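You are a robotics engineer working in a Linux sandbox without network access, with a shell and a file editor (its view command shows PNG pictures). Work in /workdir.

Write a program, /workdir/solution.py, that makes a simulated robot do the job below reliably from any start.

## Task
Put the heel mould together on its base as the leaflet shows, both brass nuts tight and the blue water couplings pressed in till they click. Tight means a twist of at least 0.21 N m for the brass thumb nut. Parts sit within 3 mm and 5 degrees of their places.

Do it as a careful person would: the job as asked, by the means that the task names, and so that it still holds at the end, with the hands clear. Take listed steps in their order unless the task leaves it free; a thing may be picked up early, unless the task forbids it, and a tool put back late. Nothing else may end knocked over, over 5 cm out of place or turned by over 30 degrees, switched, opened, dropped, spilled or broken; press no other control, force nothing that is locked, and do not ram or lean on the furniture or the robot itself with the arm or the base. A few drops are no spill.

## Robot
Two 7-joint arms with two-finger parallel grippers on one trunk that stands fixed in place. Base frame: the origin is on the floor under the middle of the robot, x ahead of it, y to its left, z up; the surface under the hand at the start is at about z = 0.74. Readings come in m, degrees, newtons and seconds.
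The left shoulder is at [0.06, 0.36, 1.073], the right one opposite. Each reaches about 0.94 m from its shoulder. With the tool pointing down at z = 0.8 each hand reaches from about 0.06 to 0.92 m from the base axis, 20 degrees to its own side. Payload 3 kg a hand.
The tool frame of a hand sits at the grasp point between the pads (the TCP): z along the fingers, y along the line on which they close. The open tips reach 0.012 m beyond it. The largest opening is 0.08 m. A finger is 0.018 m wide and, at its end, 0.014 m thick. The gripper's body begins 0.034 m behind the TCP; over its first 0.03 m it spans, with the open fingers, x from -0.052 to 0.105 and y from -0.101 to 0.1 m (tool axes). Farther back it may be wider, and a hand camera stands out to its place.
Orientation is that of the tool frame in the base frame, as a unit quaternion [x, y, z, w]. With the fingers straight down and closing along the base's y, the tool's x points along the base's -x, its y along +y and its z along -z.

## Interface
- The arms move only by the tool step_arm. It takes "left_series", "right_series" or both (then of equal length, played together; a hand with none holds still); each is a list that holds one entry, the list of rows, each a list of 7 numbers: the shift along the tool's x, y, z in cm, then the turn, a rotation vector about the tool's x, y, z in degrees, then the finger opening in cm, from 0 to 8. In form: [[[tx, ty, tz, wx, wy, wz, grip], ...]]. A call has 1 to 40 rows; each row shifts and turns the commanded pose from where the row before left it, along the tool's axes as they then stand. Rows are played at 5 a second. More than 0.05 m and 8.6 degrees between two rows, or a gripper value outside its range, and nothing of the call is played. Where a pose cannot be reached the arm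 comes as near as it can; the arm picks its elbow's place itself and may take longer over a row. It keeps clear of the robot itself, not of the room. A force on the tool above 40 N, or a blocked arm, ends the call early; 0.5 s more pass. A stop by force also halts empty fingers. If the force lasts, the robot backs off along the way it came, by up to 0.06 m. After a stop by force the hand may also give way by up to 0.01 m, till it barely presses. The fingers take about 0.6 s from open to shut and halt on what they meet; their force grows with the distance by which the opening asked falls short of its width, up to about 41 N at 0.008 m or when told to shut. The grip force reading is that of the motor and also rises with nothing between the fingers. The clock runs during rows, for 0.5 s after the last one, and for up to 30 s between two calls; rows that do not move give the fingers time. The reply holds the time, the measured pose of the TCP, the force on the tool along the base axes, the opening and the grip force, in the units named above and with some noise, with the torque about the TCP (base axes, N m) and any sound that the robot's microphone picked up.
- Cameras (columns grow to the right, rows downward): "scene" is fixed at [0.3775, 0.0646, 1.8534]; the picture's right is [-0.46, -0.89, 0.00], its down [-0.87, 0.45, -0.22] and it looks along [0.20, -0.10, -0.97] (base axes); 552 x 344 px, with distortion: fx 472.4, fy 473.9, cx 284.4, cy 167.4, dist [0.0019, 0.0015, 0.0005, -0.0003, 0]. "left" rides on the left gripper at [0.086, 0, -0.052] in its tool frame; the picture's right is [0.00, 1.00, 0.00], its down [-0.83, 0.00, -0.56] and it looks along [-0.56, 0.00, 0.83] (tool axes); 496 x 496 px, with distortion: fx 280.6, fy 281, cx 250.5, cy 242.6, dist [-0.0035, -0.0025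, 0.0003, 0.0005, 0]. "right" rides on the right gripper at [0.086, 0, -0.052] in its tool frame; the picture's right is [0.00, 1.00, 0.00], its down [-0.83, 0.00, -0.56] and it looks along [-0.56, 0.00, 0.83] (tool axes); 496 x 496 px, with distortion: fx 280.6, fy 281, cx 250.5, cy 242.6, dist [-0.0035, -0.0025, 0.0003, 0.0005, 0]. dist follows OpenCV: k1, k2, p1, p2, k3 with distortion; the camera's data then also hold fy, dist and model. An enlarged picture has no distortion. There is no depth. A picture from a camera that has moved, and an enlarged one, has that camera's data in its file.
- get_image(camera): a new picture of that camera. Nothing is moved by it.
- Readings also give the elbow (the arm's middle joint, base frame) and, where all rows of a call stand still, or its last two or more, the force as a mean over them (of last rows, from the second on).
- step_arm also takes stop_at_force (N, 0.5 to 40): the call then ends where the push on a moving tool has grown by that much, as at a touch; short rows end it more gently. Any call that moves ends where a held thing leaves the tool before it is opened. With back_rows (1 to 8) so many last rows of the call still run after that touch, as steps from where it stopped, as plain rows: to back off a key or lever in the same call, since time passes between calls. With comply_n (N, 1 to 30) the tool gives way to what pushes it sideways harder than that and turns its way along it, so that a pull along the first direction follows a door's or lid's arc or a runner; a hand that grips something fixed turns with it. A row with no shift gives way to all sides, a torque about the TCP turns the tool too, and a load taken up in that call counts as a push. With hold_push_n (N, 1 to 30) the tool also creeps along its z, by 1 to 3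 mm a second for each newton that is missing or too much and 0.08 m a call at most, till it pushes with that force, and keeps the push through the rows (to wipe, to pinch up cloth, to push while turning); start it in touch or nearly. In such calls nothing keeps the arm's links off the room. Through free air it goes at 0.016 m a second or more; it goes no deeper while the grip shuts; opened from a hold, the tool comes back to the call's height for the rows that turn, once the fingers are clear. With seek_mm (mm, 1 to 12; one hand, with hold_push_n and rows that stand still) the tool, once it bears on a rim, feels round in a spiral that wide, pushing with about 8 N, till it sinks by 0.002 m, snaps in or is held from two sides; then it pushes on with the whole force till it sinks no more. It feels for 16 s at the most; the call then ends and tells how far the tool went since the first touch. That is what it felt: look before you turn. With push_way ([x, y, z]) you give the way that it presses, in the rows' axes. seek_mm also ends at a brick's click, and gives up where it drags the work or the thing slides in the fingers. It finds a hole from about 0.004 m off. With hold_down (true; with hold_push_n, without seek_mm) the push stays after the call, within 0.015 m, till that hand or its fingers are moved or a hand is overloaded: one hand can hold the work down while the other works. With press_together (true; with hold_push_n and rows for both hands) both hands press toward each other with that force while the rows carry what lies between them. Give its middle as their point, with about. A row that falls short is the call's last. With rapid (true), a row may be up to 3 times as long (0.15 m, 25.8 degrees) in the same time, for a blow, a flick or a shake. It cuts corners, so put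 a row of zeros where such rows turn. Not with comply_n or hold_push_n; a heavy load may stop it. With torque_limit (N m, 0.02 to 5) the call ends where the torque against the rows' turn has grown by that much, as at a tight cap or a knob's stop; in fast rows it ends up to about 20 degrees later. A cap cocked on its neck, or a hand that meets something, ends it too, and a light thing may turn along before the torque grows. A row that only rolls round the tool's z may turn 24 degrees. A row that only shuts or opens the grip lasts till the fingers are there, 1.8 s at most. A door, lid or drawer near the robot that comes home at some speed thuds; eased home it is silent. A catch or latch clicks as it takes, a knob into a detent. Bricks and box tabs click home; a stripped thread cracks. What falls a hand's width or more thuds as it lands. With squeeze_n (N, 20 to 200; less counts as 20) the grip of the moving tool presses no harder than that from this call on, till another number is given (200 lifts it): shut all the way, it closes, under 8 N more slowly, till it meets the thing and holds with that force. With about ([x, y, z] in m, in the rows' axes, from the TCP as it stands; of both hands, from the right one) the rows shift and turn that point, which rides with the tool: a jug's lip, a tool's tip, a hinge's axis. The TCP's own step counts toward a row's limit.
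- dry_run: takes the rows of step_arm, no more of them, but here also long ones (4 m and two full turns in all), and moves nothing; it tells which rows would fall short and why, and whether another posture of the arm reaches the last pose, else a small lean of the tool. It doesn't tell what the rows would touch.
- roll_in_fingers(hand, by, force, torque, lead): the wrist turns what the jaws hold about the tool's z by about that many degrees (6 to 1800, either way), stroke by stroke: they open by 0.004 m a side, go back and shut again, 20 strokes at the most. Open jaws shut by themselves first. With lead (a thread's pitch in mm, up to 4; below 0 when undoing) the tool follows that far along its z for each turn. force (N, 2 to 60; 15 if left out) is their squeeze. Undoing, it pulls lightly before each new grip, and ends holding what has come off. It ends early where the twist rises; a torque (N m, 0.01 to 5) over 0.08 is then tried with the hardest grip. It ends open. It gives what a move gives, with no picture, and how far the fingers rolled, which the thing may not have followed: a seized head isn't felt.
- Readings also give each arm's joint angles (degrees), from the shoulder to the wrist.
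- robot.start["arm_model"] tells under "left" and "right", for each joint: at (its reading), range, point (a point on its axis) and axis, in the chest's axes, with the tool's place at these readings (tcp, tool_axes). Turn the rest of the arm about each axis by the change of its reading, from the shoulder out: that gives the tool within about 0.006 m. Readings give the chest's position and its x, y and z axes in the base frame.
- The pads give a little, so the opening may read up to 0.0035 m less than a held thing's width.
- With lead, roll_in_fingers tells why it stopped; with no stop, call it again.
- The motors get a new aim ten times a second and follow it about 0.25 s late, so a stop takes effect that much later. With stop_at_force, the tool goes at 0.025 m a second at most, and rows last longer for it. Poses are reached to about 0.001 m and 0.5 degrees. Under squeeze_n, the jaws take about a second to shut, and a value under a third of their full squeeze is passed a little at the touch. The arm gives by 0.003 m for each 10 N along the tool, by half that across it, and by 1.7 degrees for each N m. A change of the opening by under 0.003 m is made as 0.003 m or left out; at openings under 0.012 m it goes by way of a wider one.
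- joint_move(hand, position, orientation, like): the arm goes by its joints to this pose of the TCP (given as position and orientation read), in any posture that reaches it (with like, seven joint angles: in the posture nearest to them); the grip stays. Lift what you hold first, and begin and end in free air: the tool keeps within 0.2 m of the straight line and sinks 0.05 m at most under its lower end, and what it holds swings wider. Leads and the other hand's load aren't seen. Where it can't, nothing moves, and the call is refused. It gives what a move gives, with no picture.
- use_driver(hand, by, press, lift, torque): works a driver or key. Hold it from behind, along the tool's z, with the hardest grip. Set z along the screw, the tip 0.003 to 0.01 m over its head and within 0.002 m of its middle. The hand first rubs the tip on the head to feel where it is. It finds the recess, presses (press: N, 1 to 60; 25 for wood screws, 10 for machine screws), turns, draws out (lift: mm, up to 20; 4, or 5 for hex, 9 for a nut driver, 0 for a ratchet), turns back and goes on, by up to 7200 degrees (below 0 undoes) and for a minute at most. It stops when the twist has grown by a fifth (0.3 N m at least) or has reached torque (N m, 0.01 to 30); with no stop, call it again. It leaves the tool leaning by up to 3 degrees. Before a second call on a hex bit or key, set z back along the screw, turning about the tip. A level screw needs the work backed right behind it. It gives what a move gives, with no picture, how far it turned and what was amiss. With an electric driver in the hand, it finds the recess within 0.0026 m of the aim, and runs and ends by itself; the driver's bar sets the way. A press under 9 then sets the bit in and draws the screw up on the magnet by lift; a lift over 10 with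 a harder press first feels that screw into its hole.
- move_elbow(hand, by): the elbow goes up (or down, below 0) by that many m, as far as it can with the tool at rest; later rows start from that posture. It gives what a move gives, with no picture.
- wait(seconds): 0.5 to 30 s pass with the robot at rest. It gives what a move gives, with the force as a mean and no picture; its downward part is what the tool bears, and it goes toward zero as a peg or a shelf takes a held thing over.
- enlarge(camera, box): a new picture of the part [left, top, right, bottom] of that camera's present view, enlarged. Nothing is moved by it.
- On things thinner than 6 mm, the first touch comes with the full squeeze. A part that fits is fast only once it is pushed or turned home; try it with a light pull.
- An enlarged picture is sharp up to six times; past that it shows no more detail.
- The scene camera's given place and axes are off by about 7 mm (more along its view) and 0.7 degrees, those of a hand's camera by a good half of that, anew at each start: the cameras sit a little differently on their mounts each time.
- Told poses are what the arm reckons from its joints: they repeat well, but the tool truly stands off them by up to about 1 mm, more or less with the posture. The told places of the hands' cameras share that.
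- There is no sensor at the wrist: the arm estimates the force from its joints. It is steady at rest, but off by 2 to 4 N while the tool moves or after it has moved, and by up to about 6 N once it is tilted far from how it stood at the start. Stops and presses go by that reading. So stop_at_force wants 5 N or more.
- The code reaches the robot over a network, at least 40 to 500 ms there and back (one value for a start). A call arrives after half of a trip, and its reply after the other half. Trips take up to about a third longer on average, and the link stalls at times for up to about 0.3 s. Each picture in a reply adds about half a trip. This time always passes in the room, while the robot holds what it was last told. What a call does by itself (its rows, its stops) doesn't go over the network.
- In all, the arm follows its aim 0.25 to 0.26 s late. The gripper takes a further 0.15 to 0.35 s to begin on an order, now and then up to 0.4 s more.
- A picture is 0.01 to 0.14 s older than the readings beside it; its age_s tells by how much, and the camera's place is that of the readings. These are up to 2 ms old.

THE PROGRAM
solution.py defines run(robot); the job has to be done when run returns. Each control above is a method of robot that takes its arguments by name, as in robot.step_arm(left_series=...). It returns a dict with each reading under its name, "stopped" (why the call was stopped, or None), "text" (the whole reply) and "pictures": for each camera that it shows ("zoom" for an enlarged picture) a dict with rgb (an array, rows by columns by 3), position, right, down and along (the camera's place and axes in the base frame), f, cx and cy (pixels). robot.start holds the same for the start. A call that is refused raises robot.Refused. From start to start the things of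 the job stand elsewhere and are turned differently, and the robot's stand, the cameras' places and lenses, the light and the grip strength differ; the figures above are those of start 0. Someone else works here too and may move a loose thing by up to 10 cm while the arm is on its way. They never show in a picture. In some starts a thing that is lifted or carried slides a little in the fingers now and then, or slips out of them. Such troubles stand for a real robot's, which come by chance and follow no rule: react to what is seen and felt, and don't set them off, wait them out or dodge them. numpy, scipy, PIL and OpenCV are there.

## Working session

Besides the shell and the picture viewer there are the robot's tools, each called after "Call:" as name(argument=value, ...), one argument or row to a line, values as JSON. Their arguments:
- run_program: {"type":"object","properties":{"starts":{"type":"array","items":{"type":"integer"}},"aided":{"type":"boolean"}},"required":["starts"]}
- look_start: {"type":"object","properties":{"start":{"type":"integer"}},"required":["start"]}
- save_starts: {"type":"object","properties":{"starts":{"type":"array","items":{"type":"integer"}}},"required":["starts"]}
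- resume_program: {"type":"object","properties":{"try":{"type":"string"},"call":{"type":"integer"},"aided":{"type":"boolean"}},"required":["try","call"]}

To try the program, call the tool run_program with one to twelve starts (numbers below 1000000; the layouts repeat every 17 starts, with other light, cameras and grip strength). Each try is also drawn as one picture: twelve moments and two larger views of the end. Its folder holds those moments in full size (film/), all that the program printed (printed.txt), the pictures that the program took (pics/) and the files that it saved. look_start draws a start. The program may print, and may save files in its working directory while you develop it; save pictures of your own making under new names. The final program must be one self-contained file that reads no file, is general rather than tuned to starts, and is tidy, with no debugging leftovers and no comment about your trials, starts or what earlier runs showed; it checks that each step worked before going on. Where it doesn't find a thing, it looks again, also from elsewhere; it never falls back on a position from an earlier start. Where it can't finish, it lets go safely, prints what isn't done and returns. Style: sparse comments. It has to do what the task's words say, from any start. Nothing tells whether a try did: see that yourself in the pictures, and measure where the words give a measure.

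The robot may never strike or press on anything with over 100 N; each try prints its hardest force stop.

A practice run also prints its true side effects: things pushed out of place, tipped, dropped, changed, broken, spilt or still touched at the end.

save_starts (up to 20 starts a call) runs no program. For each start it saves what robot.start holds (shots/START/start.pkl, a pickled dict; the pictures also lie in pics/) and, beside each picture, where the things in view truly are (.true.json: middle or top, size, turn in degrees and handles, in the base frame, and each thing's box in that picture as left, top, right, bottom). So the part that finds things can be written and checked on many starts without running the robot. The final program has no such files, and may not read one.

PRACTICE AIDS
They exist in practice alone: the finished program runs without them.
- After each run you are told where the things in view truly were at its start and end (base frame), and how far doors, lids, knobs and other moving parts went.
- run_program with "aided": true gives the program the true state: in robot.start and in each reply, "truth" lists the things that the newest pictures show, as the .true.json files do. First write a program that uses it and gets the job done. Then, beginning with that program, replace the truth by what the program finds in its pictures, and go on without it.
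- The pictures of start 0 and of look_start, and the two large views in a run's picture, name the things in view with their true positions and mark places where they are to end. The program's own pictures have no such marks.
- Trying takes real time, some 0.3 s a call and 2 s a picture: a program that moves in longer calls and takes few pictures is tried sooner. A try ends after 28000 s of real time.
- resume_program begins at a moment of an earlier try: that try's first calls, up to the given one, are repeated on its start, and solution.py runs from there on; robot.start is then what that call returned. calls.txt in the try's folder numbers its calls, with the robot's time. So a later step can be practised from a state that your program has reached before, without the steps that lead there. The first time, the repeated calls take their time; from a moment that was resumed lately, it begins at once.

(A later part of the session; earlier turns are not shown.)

```bash
cd /workdir; cat src/d_sight.py
```

```text
FLAT = (4, 4, 0.3, 0.1, 0.1, 6)
LOOSE = (3, 3, 3, 3, 3, 6)


class Relief:
    """A map of the heights of things, in cells of a millimetre."""
    LOW, SIZE = (0.1, -0.75), (1050, 1500)

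    def __init__(self, things=(), clutter=None):
        self.map = np.zeros(self.SIZE, np.float32)
        pieces = [thing.pose(piece) for thing in things for piece in thing.shape.pieces]
        for piece in sorted(pieces, key=lambda p: p[:, 2].max()):
            cells = ((piece[:, :2] - self.LOW) / MM * 8)[:, ::-1].astype(np.int32)
            cv2.fillConvexPoly(self.map, cv2.convexHull(cells), float(piece[:, 2].max() - TABLE), shift=3)
        if clutter is not None:
            self.map = np.maximum(self.map, clutter)
        self.maps = {0: self.map}

    def cells(self, points):
        return tuple(np.clip((points[..., i] - (self.LOW[i] - MM / 2)) / MM, 0, self.SIZE[i] - 1).astype(np.int32) for i in (0, 1))

    def grown(self, margin):
        if margin not in self.maps:
            self.maps[margin] = cv2.dilate(self.map, disc(margin) if margin < 8 else np.ones((2 * margin + 1,) * 2, np.uint8))
        return self.maps[margin]

    def gap(self, points, margin=0):
        """How high the points are over whatever lies within the margin (mm) of them."""
        return points[..., 2] - TABLE - self.grown(margin)[self.cells(points)]


Relief.BARE = Relief()


def disc(r):
    return (np.hypot(*np.mgrid[-r:r + 1, -r:r + 1]) <= r + 0.3).astype(np.uint8)


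def shades(rgb):
    """Brightness, redness and blueness, as logarithms."""
    r, g, b = cv2.split(np.log(rgb.astype(np.float32) + 6))
    return g, r - g, b - g


def colour_cast(rgb):
    """How a camera tints its pictures, judged by the mat."""
    _, warm, cold = shades(rgb)
    mat = (warm < -0.12) & (cold > 0.05)
    return (np.median(warm[mat]) + 0.29, np.median(cold[mat]) - 0.21) if mat.mean() > 0.02 else (0.0, 0.0)


def materials(rgb, cast):
    """For each pixel, how well its colour suits each kind of stuff."""
    g, warm, cold = shades(rgb)
    warm, cold = warm - cast[0], cold - cast[1]
    hue, strength = np.degrees(np.arctan2(-cold, warm)), np.hypot(warm, cold)
    blue = ramp(cold + 0.45 * warm, 0.2, 0.3) * ramp(warm, -0.08, -0.18)
    mat = ramp(warm, -0.08, -0.15) * ramp(cold, 0.02, 0.08) * (1 - blue)
    grey = ramp(np.abs(warm), 0.16, 0.09) * ramp(np.abs(cold - 0.05), 0.32, 0.2)
    usual = np.median(g[mat > 0.5]) if (mat > 0.5).sum() > 500 else np.log(90)
    dark = np.maximum(grey * ramp(g - usual, 0.35, 0.0), ramp(g - usual, -0.5, -0.8) * ramp(cold, -0.25, -0.1) * (1 - blue))
    mat *= ramp(g - usual, -1.15, -0.85)
    brass = ramp(hue, 56, 64) * ramp(hue, 140, 120) * ramp(strength, 0.12, 0.3)
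    copper = ramp(hue, 54, 46) * ramp(hue, -10, 8) * ramp(strength, 0.1, 0.22)
    wood = ramp(hue, 38, 46) * ramp(hue, 72, 64) * ramp(strength, 0.12, 0.22)
    return (np.stack([mat, grey, dark, brass, copper, blue, wood]) * 255).astype(np.uint8)


class View:
    """A picture of a hand camera, with what is needed to match models to it. stuff and hand are maps of half its size."""
    LOG = 8000

    def __init__(self, picture, arm):
        self.arm, rgb = arm, picture['rgb'].astype(np.float32)
        axes = np.transpose([picture['right'], picture['down'], picture['along']])
        self.told = Pose(Rotation.from_matrix(axes).as_matrix(), picture['position'])
        self.f, self.centre = picture['f'], np.array([picture['cx'], picture['cy']])
        self.size = np.array(rgb.shape[1::-1])
        log = cv2.GaussianBlur(np.log(rgb + 14), (0, 0), 1.0)
        self.log = (log * self.LOG).astype(np.uint16)
        gx, gy = cv2.Sobel(log, cv2.CV_32F, 1, 0) / 8, cv2.Sobel(log, cv2.CV_32F, 0, 1) / 8
        a, b = (gy * gy - gx * gx).sum(2), (-2 * gx * gy).sum(2)
        self.edge_way = (np.round(np.arctan2(b, a) * 128 / np.pi) % 256).astype(np.uint8)
        self.edge_strength = (255 * ramp(np.sqrt(np.hypot(a, b)), 0.02, 0.07)).astype(np.uint8)
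        self.stuff = materials(cv2.resize(cv2.GaussianBlur(rgb, (0, 0), 0.6), (self.size + 1) // 2, interpolation=cv2.INTER_AREA), arm.cast)
        self.hand = np.full(self.stuff.shape[1:], 9, np.float32)
        for piece in hand_pieces(arm.width)[:5]:
            self.cover((arm.lens @ arm.mount).local(piece))

    def cover(self, piece):
        """Notes that a convex piece, given in the camera's frame, hides what lies behind it."""
        front = np.maximum(piece, (-9, -9, 0.02))
        pixels = self.centre + self.f * (front[:, None, :2] + corners((-1.5, -1.5), (1.5, 1.5)) * MM) / front[:, None, 2:]
        hull = cv2.convexHull((pixels / 2).reshape(-1, 2).astype(np.int32))
        self.hand = np.minimum(self.hand, cv2.fillConvexPoly(np.full_like(self.hand, 9), hull, float(front[:, 2].mean())))

    @property
    def camera(self):
        return self.told @ self.arm.mount

    def pixel(self, points, camera=None):
        q = (camera or self.camera).local(points)
        return self.centre + self.f * q[..., :2] / np.maximum(q[..., 2:], 0.01)

    def find(self, points):
        """The points' rows and columns, and which of them are in the picture and not behind the fingers."""
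        q = self.camera.local(points).astype(np.float32)
        scale = self.f / np.maximum(q[..., 2], 0.01)
        col, row = ((q[..., i] * scale + (self.centre[i] + 0.5)).astype(np.int32) for i in (0, 1))
        seen = (col > 3) & (row > 3) & (col < self.size[0] - 4) & (row < self.size[1] - 4)
        row, col = row * seen, col * seen
        return row, col, seen & (q[..., 2] < self.hand[row // 2, col // 2])

    @functools.lru_cache(12)
    def edges(self, slack):
        """For eight directions, how strong an edge runs that way within so many pixels."""
        maps, brush = [], disc(slack) if slack < 5 else np.ones((2 * slack - 1,) * 2, np.uint8)
        for way in range(0, 256, 32):
            share = (255 * ramp(np.cos((np.arange(256) - way) * np.pi / 128), 0.5, 0.85)).astype(np.uint8)
            maps.append(cv2.dilate(cv2.multiply(cv2.LUT(self.edge_way, share), self.edge_strength, scale=1 / 255), brush))
        return np.stack(maps)


RAY = np.r_[0.5, 1, 1.7, 2.6, 4:30:2, 30:160:5] * MM


class Sight:
    """The edges and surface points of a thing that one view can show."""

    def __init__(self, shape, pose, view, relief=None, most=400):
        self.view, eye = view, view.camera.p

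        def exposed(points):
            ray = points[:, None] + unit(pose.local(eye) - points)[:, None] * RAY[RAY < 2 * shape.radius + 0.002, None]
            ok = ~shape.inside(ray, 0.15 * MM).any(1)
            if relief is not None:
                world = pose(points)
                ok &= (relief.gap(world[:, None] + unit(eye - world)[:, None] * RAY[4:, None]) > -MM).all(1)
                ok &= view.find(world)[2]
            return ok
        points, tangents = shape.outline(pose.local(eye))
        keep = np.flatnonzero(exposed(points))
        self.share = max(1.0, len(keep) / most)
        keep = keep[(np.arange(min(most, len(keep))) * self.share).astype(int)]
        self.points, self.tangents = points[keep], tangents[keep]
        facing = (unit(pose.local(eye) - shape.skin) * shape.normals).sum(1)
        mirror = (shape.stuff <= GREY) & (shape.normals @ pose.R[2] < 0.6)
        keep = np.flatnonzero((facing > 0.35) & ~mirror)[:most // 2]
        keep = keep[exposed(shape.skin[keep])]
        self.skin, self.stuff = shape.skin[keep], shape.stuff[keep]

    def match(self, pose, reach):
        """Searches across each edge: gives the points, the way across, how far off the edge lies and how clear it is."""
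        points, along = pose(self.points), self.tangents @ pose.R.T
        rays = points - self.view.camera.p
        across, pixel = unit(np.cross(rays, along)), np.linalg.norm(rays, axis=1).mean() / self.view.f
        reach = max(reach, 1.8 * pixel)
        steps = np.arange(-int(reach / pixel) - 2, int(reach / pixel) + 3) * pixel
        profile = 0
        for aside in (-1.5, 0, 1.5):
            at = self.view.pixel((points + along * aside * pixel)[:, None] + across[:, None] * steps[:, None]).astype(np.float32)
            profile += cv2.remap(self.view.log, at[..., 0], at[..., 1], cv2.INTER_LINEAR, borderMode=cv2.BORDER_REPLICATE) / View.LOG
        slope = np.linalg.norm(profile[:, 2:] - profile[:, :-2], axis=2) / 6
        before, peak, after = slope[:, :-2], slope[:, 1:-1], slope[:, 2:]
        merit = np.minimum(peak, 0.1) * (peak > before) * (peak >= after) * np.exp(-(steps[2:-2] / reach) ** 2)
        best = np.arange(len(points)), merit.argmax(1)
        bend = np.minimum((before - 2 * peak + after)[best], -1e-9)
        miss = steps[2:-2][best[1]] + pixel * np.clip((before - after)[best] / bend / 2, -0.5, 0.5)
        clear = ramp(peak[best], 0.012, 0.05) * (merit[best] > 0) * self.view.find(points)[2]
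        return points, across, miss, clear


def sights(shape, pose, views, relief, most=400):
    near = [v for v in views if v.find(pose(shape.skin[:40]))[2].any() or shape.radius > 0.06]
    found = [Sight(shape, pose, view, relief, most) for view in near]
    return [s for s in found if len(s.points) >= 8]


def refine(shape, pose, views, relief, doubt, reaches=(2, 1.3, 0.8, 0.5), axes=np.eye(3)):
    """Pulls a pose onto the pictures' edges. doubt: how far off it may be, in mm along and degrees about the axes."""
    seen, pivot, moved = sights(shape, pose, views, relief), pose(shape.middle), np.zeros(6)
    frame = np.kron(np.eye(2), axes)
    prior = frame @ np.diag(1 / np.r_[np.multiply(doubt[:3], MM), np.radians(doubt[3:])] ** 2) @ frame.T
    for reach in reaches if seen else ():
        points, across, miss, clear = map(np.concatenate, zip(*(s.match(pose, reach * MM) for s in seen)))
        rows, step = np.c_[across, np.cross(points - pivot, across)], np.zeros(6)
        for _ in range(4):
            weight = clear / (1 + ((miss - rows @ step) / (max(0.15, reach / 3) * MM)) ** 2) / (0.5 * MM) ** 2
            step = np.linalg.solve(rows.T * weight @ rows + prior, rows.T * weight @ miss - prior @ moved)
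        pose, pivot, moved = pose.twisted(step, pivot), pivot + step[:3], moved + step
    return pose


class Verdict(collections.namedtuple('Verdict', 'edges colours weight')):
    @property
    def good(self):
        return self.edges > 0.42 and self.colours > 0.55


def judge(shape, pose, views, relief, slack=0.45):
    """The share of the edges and of the colours that the pictures bear out, and the weight of that evidence."""
    edges, colours, seen = [np.zeros(0)], [np.zeros(0)], sights(shape, pose, views, relief)
    for sight in seen:
        _, _, miss, clear = sight.match(pose, 2 * slack * MM)
        edges.append(clear * np.exp(-0.5 * (miss / (slack * MM)) ** 2))
        row, col, ok = sight.view.find(pose(sight.skin))
        colours.append(sight.view.stuff[sight.stuff, row // 2, col // 2][ok] / 255)
    edges, colours = np.concatenate(edges), np.concatenate(colours)
    edge, colour = edges.sum() / (len(edges) + 3), (colours.sum() + 1.5) / (len(colours) + 3)
    length = len(edges) * shape.pitch / max(1, len(seen))
    return Verdict(edge, colour, (edge - 0.3 + 0.6 * (colour - 0.75)) * np.sqrt(length))


def scan(shape, pose, shifts, views, relief, most=48, slack=1.1):
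    """A rough score of the pose under each of the shifts."""
    edges, colours = np.zeros((2, 2, len(shifts)))
    centre = pose.shifted(shifts.mean(0))
    for sight in sights(shape, centre, views, relief, most):
        view, points = sight.view, centre(sight.points)
        way = view.pixel(points + 1e-4 * sight.tangents @ pose.R.T) - view.pixel(points)
        bins = np.round(np.arctan2(way[:, 1], way[:, 0]) * 8 / np.pi).astype(int) % 8
        pixels = int(np.clip(round(slack * MM * view.f / np.linalg.norm(centre(shape.middle) - view.camera.p)), 1, 12))
        for total, points, maps, layer, size in ((edges, sight.points, view.edges(pixels), bins, 1),
                                                 (colours, sight.skin, view.stuff, sight.stuff, 2)):
            row, col, ok = view.find(pose(points) + shifts[:, None])
            total += (maps[layer, row // size, col // size] * ok).sum(1) / 255, ok.sum(1)
    return edges[0] / (edges[1] + most / 4) + 0.6 * (colours[0] + 1) / (colours[1] + 2)


def square(reach, step, heights=(0,)):
    ticks = np.arange(-int(reach / step), int(reach / step) + 1) * step
    return grid(ticks, ticks, heights) * MM


def ranked(shape, poses, shifts, views, relief, most=48, slack=1.1):
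    """Each pose under its best shift, with its score; the best first."""
    scores = [scan(shape, pose, shifts, views, relief, most, slack) for pose in poses]
    return sorted(((score.max(), pose.shifted(shifts[score.argmax()])) for score, pose in zip(scores, poses)), key=lambda pair: -pair[0])


def settle(shape, pose, views, relief, reach=6, turns=(0,), doubt=FLAT):
    """A search about a rough pose, then a fine fit."""
    poses = [pose.turned(turn(Z, degrees), pose(shape.middle)) for degrees in turns]
    best = ranked(shape, poses, square(reach, 1.5 if reach < 10 else 2), views, relief, 48 if shape.radius < 0.06 else 150)
    return refine(shape, best[0][1], views, relief, doubt)


def hunt(shape, rests, spot, views, relief, reach, floors=(0,), tilted=False):
    """Likely poses near a spot, found from coarse to fine. floors: how high over the table its lowest point may be, in mm."""
    grain, raised = 4 if tilted else 2, max(floors) > 0
    step, poses = np.degrees(2.25 * grain * MM / shape.radius), []
    for rest in rests:
        slant = np.hypot(*rest[2, :2])
        span, apart = (360 if slant > 0.1 else shape.period, step) if shape.period else (360, step / max(slant, 0.01))
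        poses += [shape.resting(turn(Z, yaw) @ rest, spot, TABLE) for yaw in np.arange(0, span, apart)]
    relief, found = Relief.BARE if raised else relief, []
    for score, pose in ranked(shape, poses, square(reach, grain, floors), views, relief, slack=0.55 * grain):
        if score > 0.7 and len(found) < 3 * grain - 2 and all(shape.apart(pose, other)[1] > 1.5 * step for other in found):
            found.append(pose)
    while grain > 1:
        grain, step, better = grain / 2, step / 3, []
        shifts = square(2 * grain, grain, np.arange(-2, 3) * grain if raised else (0,))
        for pose in found:
            axes = [Z] * bool(shape.period or abs(pose.R[2, 2]) < 0.99) + [X, Y] * tilted
            turns = [np.eye(3)] + [turn(axis, k * step) for axis in axes for k in (1, -1)]
            better += ranked(shape, [pose.turned(R, pose(shape.middle)) for R in turns], shifts, views, relief, slack=0.7 * grain)[:1]
        found = [pose for _, pose in sorted(better, key=lambda pair: -pair[0])[:int(2 * grain)]]
    return found
```

```bash
cd /workdir; cat src/e_bench.py
```

```text
CELL = 2 * MM
COUNTS = {RACK: 2, PLATE: 1, PIN: 2, CAVITY: 4, LOCK: 2, SEAT: 2, PILLAR: 2, NUT: 2, SPRUE: 2, COUPLING: 2}
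MAIN_STUFF = {CAVITY: GREY, SEAT: DARK, LOCK: BRASS, NUT: BRASS, SPRUE: COPPER, COUPLING: BLUE, PIN: DARK, PILLAR: GREY}


class Thing:
    def __init__(self, shape, pose):
        self.shape, self.pose, self.slot = shape, pose, None
        self.fast, self.done, self.high, self.tries = False, False, 0.0, 0

    @property
    def middle(self):
        return self.pose(self.shape.middle)

    @property
    def height(self):
        return height_of(self.shape, self.pose)


def height_of(shape, pose):
    """How high over the table its lowest point is, in mm."""
    return (pose(shape.hull)[:, 2].min() - TABLE) / MM


def best_fit(fits):
    return max(fits, key=lambda fit: fit[0].weight, default=(Verdict(0, 0, -9), None))


def cell_of(points):
    """Rows and columns in the maps made by from_above."""
    cells = np.clip(np.round((points[..., :2] - Relief.LOW) / CELL).astype(int), 0, np.array(Relief.SIZE) // 2 - 1)
    return cells[..., 0], cells[..., 1]


def from_above(views, layers, height):
    """The mean of the views' layers on a level plane, and how many views show each cell."""
    size = (Relief.SIZE[1] // 2, Relief.SIZE[0] // 2)
    total = np.zeros((*size[::-1], 2), np.float32)
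    for view, (layer, valid) in zip(views, layers):
        camera = view.camera
        lens = np.c_[view.f / 2 * np.eye(3)[:, :2], np.r_[(view.centre - 0.5) / 2, 1]]
        H = lens @ np.c_[camera.R[1] * CELL, camera.R[0] * CELL, camera.local(np.r_[Relief.LOW, TABLE + height * MM])]
        both = np.dstack([layer * valid / 255, valid]).astype(np.float32)
        total += cv2.warpPerspective(both, H, size, flags=cv2.WARP_INVERSE_MAP | cv2.INTER_LINEAR)
    return total[..., 0] / np.maximum(total[..., 1], 0.5), total[..., 1]


def tints(views, stuff):
    return [(view.stuff[stuff], view.hand > 1) for view in views]


def peaks(image, apart, least, most=30):
    """The places (in m) of the highest local maxima of a map made by from_above."""
    rows, cols = np.nonzero((image >= cv2.dilate(image, disc(apart))) & (image > least))
    found = []
    for i in np.argsort(-image[rows, cols]):
        place = Relief.LOW + CELL * np.array([rows[i], cols[i]])
        if len(found) < most and all(np.linalg.norm(place - other) > apart * CELL for other in found):
            found.append(place)
    return found


def slabs(views, stuff, width, length, height, yaws, most):
    """Rough poses of oblongs of one colour on the mat."""
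    tint, mat = from_above(views, tints(views, stuff), height)[0], from_above(views, tints(views, MAT), height)[0]
    half = int(np.hypot(width, length) / 4 + 12)
    cells = grid(range(-half, half + 1), range(-half, half + 1), [0]) * 2
    best, best_yaw = np.zeros((2, *tint.shape), np.float32)
    for yaw in yaws:
        out = (np.abs(cells @ turn(Z, yaw))[:, :2] - (width / 2, length / 2)).max(1).reshape(2 * half + 1, -1)
        inner, halo = (out < 0) / (out < 0).sum(), ((out > 2) & (out < 16)) / ((out > 2) & (out < 16)).sum()
        score = cv2.filter2D(tint - 0.3 * mat, -1, inner - halo)
        best_yaw[score > best], best = yaw, np.maximum(score, best)
    return [Pose(turn(Z, best_yaw[cell_of(p)]), (*p, TABLE)) for p in peaks(best, 30, 0.4, most)]


def calibrate(views, base):
    """Finds how each camera truly sits on its hand, from where the base appears in its pictures."""
    arms, bare = list({view.arm.side: view.arm for view in views}.values()), Relief()
    views = [v for v in views if v.find(base(BASE.points))[2].mean() > 0.3]
    spread = np.tile([3, 3, 3, 6, 6, 6, 0.6, 0.6, 0.6], len(arms))

    def unpack(x):
        own = dict(zip(arms, x[3:].reshape(-1, 9) * MM))
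        return (Pose(turn(Z, x[2]) @ first.R, first.p + (x[0] * MM, x[1] * MM, 0)),
                {arm: Pose().twisted(own[arm][:6], np.zeros(3)) for arm in arms}, {arm: own[arm][6:] for arm in arms})

    def misses(x):
        pose, mounts, bias = unpack(x)
        off = np.concatenate([((v.pixel(pose(marks) + bias[v.arm], v.told @ mounts[v.arm]) - seen) * scale).ravel()
                              for v, marks, seen, scale in sightings]) / 0.4
        return np.r_[np.sign(off) * np.sqrt(4 * np.log1p(off ** 2 / 4)), x[3:] / spread]

    first, x = base, np.zeros(3 + len(spread))
    for reach, turns, doubt in ((16, (-2, 0, 2), (4, 4, 3, 0.4, 0.4, 2)), (4.5, (0,), (2, 2, 1, 0.2, 0.2, 1)),
                                (0, (0,), (1, 1, 0.5, 0.1, 0.1, 0.3))):
        sightings = []
        for view in views:
            pose = settle(BASE, base, [view], bare, reach, turns, doubt)
            if judge(BASE, pose, [view], bare, 0.7).edges > 0.4:
                shown = BASE.points[view.find(pose(BASE.points))[2]]
                marks = shown.mean(0) + np.outer((-1, 1), Y * shown[:, 1].std())
                scale = np.linalg.norm(pose(marks[0]) - view.camera.p) / view.f / MM
                sightings.append((view, marks, view.pixel(pose(marks)), scale))
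        if min(sum(s[0].arm is arm for s in sightings) for arm in arms) < 4:
            raise Trouble('the base is not seen well enough to calibrate the cameras')
        x = least_squares(misses, x).x
        base, mounts, _ = unpack(x)
        for arm in arms:
            arm.mount = mounts[arm]
    note('calibrate', len(sightings), len(views), x[3:].round(1), np.abs(misses(x)[:4 * len(sightings)]).mean() * 0.4)
    return base


def silhouette(view, things, grow=2):
    mask = np.zeros(view.hand.shape, np.uint8)
    for thing in things:
        for piece in thing.shape.pieces:
            points = thing.pose(piece)
            if view.camera.local(points)[:, 2].min() > 0.01:
                cv2.fillConvexPoly(mask, cv2.convexHull((view.pixel(points) / 2).astype(np.int32)), 1)
    depth = (view.camera.p[2] - TABLE) / max(0.3, -view.camera.R[2, 2])
    return cv2.dilate(mask, disc(min(10, int(grow * MM * view.f / depth / 2) + 1))) > 0


def blends_in(thing, views, layers):
    """The share of a thing's surroundings that has its own colour."""
    around = [np.zeros(1)]
    for view, (layer, valid) in zip(views, layers):
        if view.find(thing.middle)[2]:
            around.append(layer[silhouette(view, [thing], 6) & ~silhouette(view, [thing], 2) & valid])
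    return np.concatenate(around).mean() / 255


def best_views(views, point, most):
    """Those that show the point largest, and not at their rim."""
    around = point + corners((-8, -8, 0), (8, 8, 0)) * MM
    shown = [v for v in views if v.find(around)[2].all()]
    return sorted(shown, key=lambda v: np.linalg.norm(point - v.camera.p) / v.f)[:most]


class Bench:
    """What is known to stand on the table."""

    def __init__(self, arms):
        self.arms, self.things, self.base = arms, [], None
        self.leads, self.hunches, self.mirages = [], [], []
        self.clutter = np.zeros(Relief.SIZE, np.float32)
        self.top = np.ones((Relief.SIZE[0] // 2, Relief.SIZE[1] // 2), np.uint8)

    def add(self, shape, pose):
        self.things.append(Thing(shape, pose))
        return self.things[-1]

    def all(self, shape):
        return [thing for thing in self.things if thing.shape is shape]

    def missing(self):
        return [shape for shape, count in COUNTS.items() if len(self.all(shape)) < count]

    def loose(self):
        return [t for t in self.things if t.slot is None and t.shape not in (BASE, LEAFLET, RACK)]

    def lose(self, thing):
        self.things.remove(thing)
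        self.leads.append(thing.middle)

    def riders(self, thing):
        """The loose parts that lie on it."""
        own = Relief([thing])
        return [t for t in self.loose() if t.height > thing.height + 2 and (own.map[own.cells(t.pose(t.shape.hull))] > 0).any()]

    def relief(self, *but, least=0.0):
        return Relief([thing for thing in self.things if thing not in but], np.maximum(self.clutter, least))

    def solids(self, *but):
        return Relief([thing for thing in self.things if thing not in but])

    def overlaps(self, shape, pose, *but):
        skin = pose(shape.skin[:200] - 1.4 * MM * shape.normals[:200])
        for thing in self.things:
            if thing not in but and np.linalg.norm(thing.middle - skin[0]) < thing.shape.radius + 2 * shape.radius:
                if thing.shape.inside(thing.pose.local(skin)).mean() > 0.04:
                    return True
        return False

    def find_large(self, shape, views, yaws):
        """Adds the racks or the plate."""
        (width, length, _), height = np.ptp(shape.hull, axis=0) / MM, shape.boxes[0][1][2] / MM
        relief, found = self.solids(), []
        for pose in slabs(views, shape.stuff[0] if shape is RACK else GREY, width, length, height, yaws, 6):
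            pose = settle(shape, pose, views, relief, 7, (-2, 0, 2))
            found.append((judge(shape, pose, views, relief, 0.7), pose))
        for verdict, pose in sorted(found, key=lambda f: -f[0].weight):
            if verdict.edges > 0.42 and len(self.all(shape)) < COUNTS[shape] and not self.overlaps(shape, pose):
                note('found', shape.name, pose.p.round(4), heading(pose.R[:, 0]), *verdict)
                self.add(shape, pose)

    def map_table(self, views):
        mat = from_above(views, tints(views, MAT), 0)[0] > 0.7
        _, labels, stats, _ = cv2.connectedComponentsWithStats(cv2.erode(mat.astype(np.uint8), disc(2)))
        rows, cols = np.nonzero(labels == 1 + stats[1:, cv2.CC_STAT_AREA].argmax())
        self.top = cv2.fillConvexPoly(np.zeros_like(self.top), cv2.convexHull(np.c_[cols, rows].astype(np.int32)), 1)

    def on_table(self, points, margin=0):
        return (cv2.erode(self.top, disc(margin // 2)) if margin else self.top)[cell_of(points)] > 0

    def map_clutter(self, views):
        """Whatever is not mat and not a known thing is taken to fill all the room that the pictures leave it."""
        layers = [(np.uint8(255) * (view.stuff[MAT] < 100), (view.hand > 1) & ~silhouette(view, self.things, 4)) for view in views]
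        clutter, standing = np.zeros(self.top.shape, np.float32), None
        for height in range(5, 80, 10):
            share, count = from_above(views, layers, height)
            filled = cv2.morphologyEx(((share > 0.8) & (count > 0.9) & (self.top > 0)).astype(np.uint8), cv2.MORPH_OPEN, disc(3))
            standing = cv2.dilate(filled, disc(8)) if standing is None else standing
            clutter[(filled & standing) > 0] = (height + 10) * MM
        self.clutter = cv2.resize(clutter, Relief.SIZE[::-1], interpolation=cv2.INTER_NEAREST)

    def plausible(self, shape, pose, but=()):
        middle = pose(shape.middle)
        return (self.on_table(middle, 8) and height_of(shape, pose) > -2 and not self.overlaps(shape, pose, *but)
                and min(np.linalg.norm(middle - arm.shoulder) for arm in self.arms) < 0.97
                and sum(other is shape and np.linalg.norm(middle - place) < 0.015 for other, place in self.mirages) < 2)

    def identify(self, shape, spot, views, relief, rests, floors=(0,), reach=12, tilted=False, but=()):
        """The pose of a part near the spot that the pictures bear out best, with their verdict."""
        views, fits = best_views(views, np.r_[spot[:2], TABLE + 0.015 + np.mean(floors) * MM], 4), []
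        for pose in hunt(shape, rests, spot, views[:3], relief, reach * max(1, shape.radius / 0.025), floors, tilted) if views else ():
            raised = tilted or height_of(shape, pose) > 2
            pose = refine(shape, pose, views, relief, LOOSE if raised else FLAT)
            if self.plausible(shape, pose, but):
                verdict, odd = judge(shape, pose, views, relief, 0.6), abs(pose.R[2, 2] - shape.rests[0][2, 2]) > 0.1
                fits.append((verdict._replace(weight=verdict.weight - 0.5 * (int(odd) + raised + tilted)), pose))
        return best_fit(fits)

    def examine(self, shape, spot, views, relief, depth, reach=12):
        """The best fit near a spot. Depth 0 tries the usual way of lying first, 1 all flat ways, 2 tilted ones too."""
        fits = [self.identify(shape, spot, views, relief, shape.rests if depth else shape.rests[:1], reach=reach)]
        if not depth and fits[0][0].weight > 0:
            fits.append(self.identify(shape, fits[0][1](shape.middle), views, relief, shape.rests[1:], reach=8))
        under = -relief.gap(np.r_[spot[:2], TABLE] + square(reach + (depth == 2) * shape.radius / MM / 2, 4)) / MM
        low, high = max(0, min(under.min(), under.max() - 30)), min(under.max(), 100)
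        if high > 3 and (depth or fits[0][0].weight > 0):
            floors = np.arange(high, max(low, high - 33, 2), -3)
            fits.append(self.identify(shape, spot, views, relief, shape.rests, np.union1d(floors, np.round(under[under < 100])), reach))
        if depth == 2 and high > 3 and best_fit(fits)[0].edges < 0.7:
            floors = np.arange(max(0, low - 14), high + 4, 4)
            fits.append(self.identify(shape, spot, views, relief, shape.tilts, floors, reach, True))
        return best_fit(fits)

    def review(self, views):
        """Forgets the things that the views show to be gone."""
        for thing in [thing for thing in self.things if thing.shape not in (BASE, LEAFLET)]:
            seen, relief = best_views(views, thing.middle, 3), self.solids(thing)
            shown = sum(len(s.points) for s in sights(thing.shape, thing.pose, seen, relief))
            if shown > max(40, 0.25 * len(seen) * len(thing.shape.points)):
                verdict = judge(thing.shape, refine(thing.shape, thing.pose, seen, relief, FLAT), seen, relief, 0.7)
                note('  review', thing.shape.name, *verdict) if verdict.edges < 0.5 else 0
                if verdict.edges < 0.33:
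                    note('gone', thing.shape.name, thing.middle.round(3), *verdict)
                    self.lose(thing)

    def place_of(self, slot):
        return self.all(slot.host)[0].pose @ slot.local

    def find_in_socket(self, shape, place, views, least):
        """Adds a part that stands in a hole, even askew or not all the way down."""
        views, relief, pivot = best_views(views, place(shape.middle), 4), self.solids(), place.p + 0.01 * Z
        poses = [place] + [place.turned(turn(level(way), lean), pivot) for lean in (4, 8, 12) for way in range(0, 360, 240 // lean)]
        fits = []
        for rough in [place] + [pose for _, pose in ranked(shape, poses, square(1.5, 1.5, range(0, 16, 2)), views, relief)[:3]]:
            pose = refine(shape, rough, views, relief, (1, 1, 2, 1.5, 1.5, 1))
            verdict = judge(shape, pose, views, relief, 0.7)
            if self.plausible(shape, pose, self.all(RACK)):
                fits.append((verdict._replace(weight=verdict.weight - 0.5 * (rough is not place)), pose))
        verdict, pose = best_fit(fits)
        note('  socket', shape.name, place.p.round(3), pose and angle(pose.R[:, 2], Z), *verdict)
        if verdict.edges > least and verdict.weight > 2.2:
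            return self.add(shape, pose)

    def find(self, views):
        """Adds missing things that the views show: on the mat first, then on top of other things."""
        for shape, step in ((RACK, 5), (PLATE, 2.5)):
            if shape in self.missing() and views:
                self.find_large(shape, views, np.arange(0, 180, step))
        for rack, end in itertools.product(self.all(RACK), (-1, 1)):
            place = rack.pose @ Pose(p=(0, end * 0.06, 0.004))
            if PILLAR in self.missing() and not self.overlaps(PILLAR, place, rack):
                self.find_in_socket(PILLAR, place, views, 0.45)
        for depth, shape in itertools.product((0, 1), MAIN_STUFF):
            if shape in self.missing() and views:
                self.find_kind(shape, views, depth)

    def find_kind(self, shape, views, depth, spots=None):
        """Fits a kind of part at the spots, or else where its colour shows; what comes close is kept as a hunch."""
        stuff, relief = MAIN_STUFF[shape], self.solids()
        hiding = [t for t in self.things if not depth or t.shape is LEAFLET or (t.shape.stuff == stuff).mean() > 0.5]
        masks = [silhouette(view, hiding) for view in views]
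        layers = [(view.stuff[stuff] * ~mask, (view.hand > 1) & ~mask) for view, mask in zip(views, masks)]
        tall, size = np.ptp(shape.hull[:, 2]) / MM, min(shape.radius, 0.03) / CELL
        heights = range(8, 130, 12) if depth else (12,) if shape is PILLAR else (0.9 * tall, 0.5 * tall)
        maps = (from_above(views, layers, height)[0] for height in heights)
        blobs = np.max([cv2.GaussianBlur(t, (0, 0), size / 3) - cv2.GaussianBlur(t, (0, 0), size * 1.2) * 1.5 for t in maps], 0)
        if spots is None:
            spots = peaks(blobs * self.top, max(5, int(size / 2)), 0.12, 3 + 3 * (COUNTS[shape] - len(self.all(shape))))
        fits = [(*self.examine(shape, spot, views, relief, depth, 12 + 4 * depth), spot) for spot in spots]
        for verdict, pose, spot in sorted(fits, key=lambda fit: -fit[0].weight):
            blend = 0.3 if pose is None else blends_in(Thing(shape, pose), views, layers)
            good = verdict.good and verdict.weight > (3.5, 2.2, 3)[depth] and (blend < 0.35 or verdict.edges > 0.7)
            if pose is not None: note('found' if good else '  no', shape.name, pose(shape.middle).round(4), int(angle(pose.R[:, 2], Z)), *verdict, blend, depth)
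            if good and shape in self.missing() and not self.overlaps(shape, pose):
                self.add(shape, pose)
            elif depth < 2 and (pose is None or not self.overlaps(shape, pose)):
                point = pose(shape.middle) if verdict.weight > 0.8 else np.r_[spot, TABLE + 0.012 - relief.gap(np.r_[spot, TABLE])]
                self.hunches.append((max(verdict.weight, 0) + 3 * blobs[cell_of(spot)] - 3 * blend, shape, point))
```

```bash
cd /workdir; cat src/f_plan.py
```

```text
PAD = np.array([0, 0, 3.3 * MM])
LEANS = (0, *(k * lean for lean in (8, 15, 20, 25, 30, 35, 40, 43, 46, 50, 55, 60) for k in (1, -1)))
SKEWS = (0, -18, -10, 10, 18)
ROOM = 7 * MM
PLATE_LINE = 0.095
Goal = collections.namedtuple('Goal', 'cost pose settled slot')
Move = collections.namedtuple('Move', 'cost thing arm grasp width goal')
Pull = collections.namedtuple('Pull', 'cost arm opening start end')


def hand_cloud():
    """Points on the shut fingers and on the rest of the hand."""
    clouds = []
    for i, piece in enumerate(hand_pieces(0)):
        pitch, hull = (3 if i in (0, 2) else 5 if i < 8 else 14) * MM, ConvexHull(piece)
        points = []
        for triangle in piece[hull.simplices[hull.equations[:, 2] > -0.5]]:
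            n = int(np.linalg.norm(triangle - np.roll(triangle, 1, 0), axis=1).max() / pitch * 1.5) + 1
            points.append(np.array([(a, b, n - a - b) for a in range(n + 1) for b in range(n + 1 - a)]) / n @ triangle)
        points = np.vstack(points)
        clouds.append(np.vstack([piece[hull.vertices], points[np.unique(np.round(points / pitch), axis=0, return_index=True)[1]]]))
    return np.vstack(clouds[:4]), np.vstack(clouds[4:])


FINGERS, PALM = hand_cloud()


def fingers(*openings):
    return np.vstack([FINGERS + np.outer(np.sign(FINGERS[:, 1] + 1e-6 * (np.arange(len(FINGERS)) - len(FINGERS) / 2)), Y) * opening / 2
                      for opening in openings])


def stacked(poses):
    return np.array([pose.R for pose in poses]), np.array([pose.p for pose in poses])


def floors(points, R, p, relief, margins):
    """For many poses of a cloud: how low each can come from above, for each margin (mm) around the things."""
    _, first, back = np.unique(np.round(np.c_[R[:, :, :2].reshape(-1, 6) * 200, p[:, :2] / (0.5 * MM)]).astype(int), axis=0,
                               return_index=True, return_inverse=True)
    points, found = points.astype(np.float32), []
    for i in np.array_split(first, len(first) // 40 + 1):
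        cloud = points @ np.swapaxes(R[i], 1, 2).astype(np.float32) + (p[i] * (1, 1, 0)).astype(np.float32)[:, None]
        cells = relief.cells(cloud)
        found.append(np.transpose([(relief.grown(m)[cells] - cloud[..., 2]).max(1, initial=-1) for m in margins]))
    return TABLE + np.vstack(found)[back.ravel()]


def crowding(points, R, p, relief, cost):
    """Adds to the cost of each pose how close the cloud comes to things; inf where it does not pass."""
    cost = cost.copy()
    for cloud in points[::12], points:
        alive = np.flatnonzero(cost < np.inf)
        if len(alive):
            tight = floors(cloud, R[alive], p[alive], relief, (1, 3, 6)) > p[alive, 2:] - 1.3 * MM
            cost[alive] += np.where(tight[:, 0], np.inf, tight[:, 1:] @ (1.0, 0.4) * (cloud is points))
    return cost


def headroom(forearm, relief):
    return np.minimum(relief.gap(forearm, 28) - 0.058, relief.gap(forearm, 52) - 0.03).min(1)


def reach_cost(arm, R, p, relief):
    cost, forearm = arm.posture(R, p)
    return np.where(headroom(forearm, relief) < 0, np.inf, cost)


def squared(shape, pose):
    """The pose put into the way of resting that it is close to, if there is one."""
    axis = max(pose.R.T if shape.period else pose.R.T[2:], key=lambda a: abs(a[2]))
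    if abs(axis[2]) < 0.99:
        return pose
    return pose.turned(swing(axis * np.sign(axis[2]), Z), pose(shape.middle))


def closing_ways(shape, pose):
    """Directions, level or nearly, in which the jaws might close on the part."""
    axis = pose.R[:, 2]
    if shape.period:
        ways = [*pose.R.T, *-pose.R.T]
    elif abs(axis[2]) > 0.99:
        ways = [level(degrees) for degrees in range(0, 360, 15)]
    else:
        ways = [turn(axis, degrees) @ unit(np.cross(axis, Z)) for degrees in range(0, 360, 15)]
        ways += [level(heading(axis) + degrees) for degrees in range(0, 360, 15) if degrees % 180 != 90 and shape.radius < 0.022]
    return [way for way in ways if abs(way[2]) < 0.35]


@functools.lru_cache(500)
def pad_places(shape, attitude_):
    """For a part in this attitude, its centre at the origin and the jaws closing along y: the width, and rows of
    a lean, a place of the pads and a cost. A small part with no faces square to the jaws is simply pinched."""
    R = np.reshape(attitude_, (3, 3))
    skin, normals, extra = (shape.skin - shape.centre) @ R.T, shape.normals @ R[1], 0
    along, rows, full = skin[:, 1], [], None
    faces = [skin[(k * along > (k * along).max() - 0.8 * MM) & (k * normals > 0.98) & (np.abs(skin[:, 0]) < 0.05)] for k in (1, -1)]
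    if not min(map(len, faces)):
        faces, extra = [grid(*[(-2 * MM, 0, 2 * MM)] * 3)], 4
    if np.ptp(along) > 0.062 or extra and shape.radius > 0.022:
        return 0, np.zeros((0, 5))
    lo, hi = np.vstack(faces).min(0), np.vstack(faces).max(0)
    offsets = np.arange(-13, 14) * 3 * MM
    pads = grid(offsets[(offsets > lo[0] - 5 * MM) & (offsets < hi[0] + 5 * MM)], [(along.max() + along.min()) / 2],
                np.arange(hi[2] + 8 * MM, max(lo[2] - 4 * MM, hi[2] - 0.04), -1.5 * MM))
    for lean in LEANS:
        borne = np.min([(np.abs((face - pads[:, None]) @ attitude(0, lean)[:, ::2]) < 7.8 * MM).all(2).sum(1) for face in faces], 0)
        full = full or max(1, 0.85 * borne.max())
        cost = extra + 2 * (1 - np.minimum(borne / full, 1)) + abs(lean) / 25 + 0.5 * (lean != 0) + np.abs(pads[:, 0]) / shape.play
        rows.append(np.c_[np.full(len(pads), lean), pads, cost][borne > 0.3 * full])
    return np.ptp(along), np.vstack(rows)


def holds(shape, pose, skews=(0,)):
    """Tool poses that hold the part, with their costs, by the width that they close on.
    A skew tips the jaws out of square with the part, which gains reach but does only for moving it about."""
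    found = collections.defaultdict(list)
    for way, skew in itertools.product(closing_ways(shape, pose), skews):
        across = unit(np.cross(way, Z))
        frame = Pose(np.c_[across, way, np.cross(across, way)], pose(shape.centre))
        R = frame.R.T @ pose.R
        width, rows = pad_places(shape, tuple(np.round(R if shape.period else swing(Z, R[:, 2]), 3).ravel() + 0.0))
        if len(rows):
            R = frame.R @ turn(X, skew) @ Rotation.from_rotvec(np.outer(np.radians(rows[:, 0]), Y)).as_matrix() @ DOWN
            width = np.ptp(pose(shape.skin) @ R[0, :, 1])
            if width + ROOM < OPEN:
                found[round(width / 0.002) * 0.002].append((R, frame(rows[:, 1:4]) - R @ PAD, rows[:, 4] + abs(skew) / 6 + 3 * abs(way[2])))
    return {width: [np.concatenate(column) for column in zip(*groups)] for width, groups in found.items()}


def tippings(shape, R, axis):
    """Turns about a level axis after which the part can be let go: the turn, that at which it settles, and a cost."""
    degrees, hull = np.arange(-200, 201), (shape.hull - shape.centre) @ R.T
    height = -(np.outer(np.cos(np.radians(degrees)), hull @ Z) + np.outer(np.sin(np.radians(degrees)), hull @ np.cross(Z, axis))).min(1)
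    bends = np.diff(np.sign(np.diff(height)))
    crests = np.r_[-200, degrees[1:-1][bends < 0], 200]
    for rest in degrees[1:-1][(bends > 0) & (np.abs(degrees[1:-1]) < 135) & (np.abs(degrees[1:-1]) > 5)]:
        toward = (rest - crests) * np.sign(rest)
        for short in (0, 8, 14, 20, 28):
            if short == 0 or short < toward[toward > 0].min() - 9:
                yield rest - np.sign(rest) * short, rest, short / 12 + 4 * (np.abs(toward).min() < 11)


class Planner:
    def __init__(self, bench, arms):
        self.bench, self.arms, self.failed = bench, arms, []

    def grasps(self, thing, without=(), suits=None, skews=(0,)):
        """Batches of ways to take a thing, the likeliest first: the least cost to come, arm, width, poses and costs."""
        pose, batches = squared(thing.shape, thing.pose), []
        around, including = self.bench.relief(thing, *without), self.bench.relief(*without)
        for width, (R, p, cost) in holds(thing.shape, pose, skews).items():
            keep = suits(np.swapaxes(R, 1, 2) @ pose.R) if suits else np.ones(len(R), bool)
            R, p, cost = R[keep], p[keep], cost[keep]
            for grasp, penalty in self.failed:
                cost = cost + penalty * (np.linalg.norm(p - grasp.p, axis=1) < 0.02) * ramp((R * grasp.R).sum((1, 2)), 2.8, 2.98)
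            for arm in self.arms if len(R) else ():
                total = cost + reach_cost(arm, R, p, including)
                order = np.argsort(total, kind='stable')[:(total < np.inf).sum()]
                batches += [(total[i[0]], arm, width, R[i], p[i], total[i])
                            for i in np.split(order, 150 * 2 ** np.arange(10)) if len(i)]
        for least, arm, width, R, p, cost in sorted(batches, key=lambda batch: batch[0]):
            cost = crowding(PALM, R, p, including, crowding(fingers(width + ROOM, width), R, p, around, cost))
            yield least, arm, width, R[cost < np.inf], p[cost < np.inf], cost[cost < np.inf]

    def moves(self, thing, goals, without=(), suits=None, skews=(0,)):
        """For each goal that the thing can be taken to in one grip, the best such move; the best of all comes first."""
        shape, pose, relief, found = thing.shape, squared(thing.shape, thing.pose), self.bench.relief(thing, *without), {}
        shifts, extra = stacked([goal.pose @ pose.inv() for goal in goals]), np.array([goal.cost for goal in goals])
        for least, arm, width, R, p, cost in self.grasps(thing, without, suits, skews):
            if found and least > min(move.cost for move in found.values()) - extra.min():
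                break
            z, y = (shifts[0][:, 2] @ R[:, :, k].T for k in (2, 1))
            to, by = np.nonzero((z < -0.48) & (np.abs(y) < 0.36))
            if len(to):
                there = shifts[0][to] @ R[by], np.einsum('nij,nj->ni', shifts[0][to], p[by]) + shifts[1][to]
                total = cost[by] + extra[to] + reach_cost(arm, *there, relief) + 0.4 * ramp(there[0][:, 0, 0], -1, 1)
                total = crowding(PALM, *there, relief, crowding(fingers(width + 5 * MM, width), *there, relief, total))
                order = np.argsort(total)[:(total < np.inf).sum()]
                for i in order[np.unique(to[order], return_index=True)[1]]:
                    if to[i] not in found or total[i] < found[to[i]].cost:
                        grasp = Pose(R[by[i]], p[by[i]])
                        found[to[i]] = Move(total[i], thing, arm, grasp, np.ptp(pose(shape.skin) @ grasp.R[:, 1]), goals[to[i]])
        return sorted(found.values(), key=lambda move: move.cost)

    def into(self, thing, slots, without=()):
        """Moves that take a thing straight to one of the slots."""
        goals = [Goal(0.25 * short, pose.shifted(short * MM * Z), pose, slot) for slot in slots
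                 for pose in thing.shape.copies(self.bench.place_of(slot)) for short in slot.shorts]
        most = np.cos(np.radians(1 if thing.shape is NUT else 61))
        return self.moves(thing, goals, without, lambda held: (-held[:, 2, 2] > most) & (np.abs(held[:, 1, 2]) < 0.1))

    def spots(self, thing, most):
        """Roomy places on the table within easy reach, with their costs."""
        bench = self.bench
        rim = cv2.distanceTransform(bench.top, cv2.DIST_L2, 5) * CELL
        room = cv2.distanceTransform((bench.relief(thing).map[::2, ::2] == 0).astype(np.uint8), cv2.DIST_L2, 5) * CELL
        x, y = np.indices(room.shape) * CELL + np.reshape(Relief.LOW, (2, 1, 1))
        merit = np.minimum(room, 0.13) / 0.03 - np.hypot((x - 0.45) / 0.14, y / 0.2) ** 2 - 3 * ramp(rim, 0.12, 0.04)
        merit = ((merit + 20) * (rim > 0.04) * (room > min(thing.shape.radius, 0.03) + 0.02)).astype(np.float32)
        found = []
        while len(found) < most and merit.max() > 0:
            cell = np.unravel_index(merit.argmax(), merit.shape)
            found.append((np.array([x[cell], y[cell]]), (24.4 - merit[cell]) / 2))
            merit[np.hypot(x - x[cell], y - y[cell]) < 0.06] = 0
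        return found

    def aside(self, thing, tip=False):
        """Moves that put a thing on a free part of the table: as it is, or tipped so that it stands more nearly upright."""
        shape, pose, relief = thing.shape, squared(thing.shape, thing.pose), self.bench.relief(thing)
        turns = [(pose.R, pose.R, 0)]
        if tip:
            ways = [way for way in closing_ways(shape, pose) if 0 <= heading(way) + 1 < 180 and abs(way @ pose.R[:, 2]) < 0.05]
            turns = [(turn(way, at) @ pose.R, turn(way, rest) @ pose.R, cost) for way in ways
                     for at, rest, cost in tippings(shape, pose.R, way) if (turn(way, rest) @ pose.R)[2, 2] > pose.R[2, 2] + 0.5]
        goals = []
        for spot, price in self.spots(thing, 12 if shape is PLATE else 3 if tip else 5):
            for (R, settled, cost), yaw in itertools.product(turns, range(0, 360, 15 if len(turns) < 9 else 45)):
                poses = [shape.resting(turn(Z, yaw) @ attitude, spot, TABLE) for attitude in (R, settled)]
                goals.append(Goal(price + cost, *poses, None))
        if not goals:
            return []
        R, p = stacked([goal.pose for goal in goals])
        close = floors(shape.skin[:300], R, p, relief, (12, 30, 50)) > p[:, 2:] + 2 * MM
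        goals = [goal._replace(cost=goal.cost + 1.5 * near.sum()) for goal, near in zip(goals, close)
                 if not near[0] and self.bench.on_table(goal.pose(shape.skin[:60])).all()]
        moves = self.moves(thing, goals) if goals else []
        if goals and not tip and shape in (CAVITY, LOCK) and (not moves or moves[0].cost > 8):
            moves = self.moves(thing, goals, skews=SKEWS)
        return moves

    def by_way_of_table(self, thing, slots):
        """Moves onto the table from where the thing can be taken to a slot, or else is more nearly upright."""
        moves = self.aside(thing) + (self.aside(thing, True) if thing.pose.R[2, 2] < 0.9 else [])
        start, tried, found = thing.pose, set(), []
        for move in sorted(moves, key=lambda move: move.cost - 2 * move.goal.settled.R[2, 2]):
            settled = move.goal.settled
            key = (*np.round(settled(thing.shape.middle)[:2], 2), *np.round(1.5 * settled.R[:, 2]))
            if key not in tried and len(tried) < 14 and sum(cost < 25 for cost, _ in found) < 4:
                tried.add(key)
                thing.pose = settled
                onward = self.into(thing, slots)
                thing.pose = start
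                found.append((move.cost + (onward[0].cost if onward else 50 - 20 * settled.R[2, 2]), move))
        return [move._replace(cost=cost) for cost, move in sorted(found, key=lambda pair: pair[0])]

    def can_take(self, thing, without=()):
        return any(len(batch[-1]) for batch in self.grasps(thing, without, skews=SKEWS if thing.shape in (CAVITY, LOCK) else (0,)))

    def pulls(self, plate, without=()):
        """Ways to draw the plate toward the base, with fingers behind its edge or behind one of its rings."""
        base, found = self.bench.base.pose, []
        pose = base.inv() @ PLATE.nearest(plate.pose, base)
        around, including = self.bench.relief(plate, *without), self.bench.relief(*without)
        hooks = [(OPEN, 0.026, 3 * MM, 12 * MM, np.arange(-6, 7) * 0.015), (0, 0.026, 3 * MM, 12 * MM, np.arange(-8, 9) * 0.015),
                 (0, 0.009, 15 * MM, 19 * MM, np.array([-PORT_Y, PORT_Y]) * MM)]

        def behind(along):
            return pose((0, along, 0))[0] - PLATE_LINE
        for (opening, catch, low, high, places), yaw, lean in itertools.product(hooks, (0, 180), LEANS):
            R, tips, stops, cost = attitude(yaw, lean), fingers(opening), [], []
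            height = low - (tips @ R[2]).min()
            x = PLATE_LINE + catch - (tips @ R[0])[tips @ R[2] + height < high].min()
            for along in places:
                feet = along + np.array([-1, 1]) * (opening / 2 + 7 * MM)
                if abs(along) < opening / 2 - 5 * MM:
                    stop, gain = 0, behind(0) + abs(behind(feet[0]) - behind(feet[1]))
                else:
                    inner, gain = min(feet, key=abs), min((behind(np.sign(along) * 0.143) + 0.014) / 2, behind(0))
                    stop = behind(inner) - gain * (1 + abs(inner) / 0.143)
                back = max(map(behind, feet)) + 5 * MM
                stops.append([(x + way, pose((0, along, 0))[1], height) for way in (back, (back + stop) / 2, stop)])
                cost.append(abs(lean) / 25 + abs(along) / 0.05 + (opening == 0) + low / 0.005 - gain / 0.005 if gain > 3 * MM else np.inf)
            stops, Rs, sink = base(stops), np.tile(base.R @ R, (len(stops), 1, 1)), -3.5 * MM * (low > 0.01) * Z
            for arm in self.arms:
                total = np.array(cost)
                for i, relief in enumerate((including, around, around)):
                    total = total + reach_cost(arm, Rs, stops[:, i], relief) * (i == 0 or 1e-9)
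                    total = crowding(np.vstack([tips, PALM]), Rs, stops[:, i], relief, total)
                found += [Pull(total[i], arm, opening, Pose(Rs[i], stops[i, 0] + sink), Pose(Rs[i], stops[i, 2] + sink))
                          for i in np.flatnonzero(total < np.inf)]
        return sorted(found, key=lambda pull: pull.cost)
```

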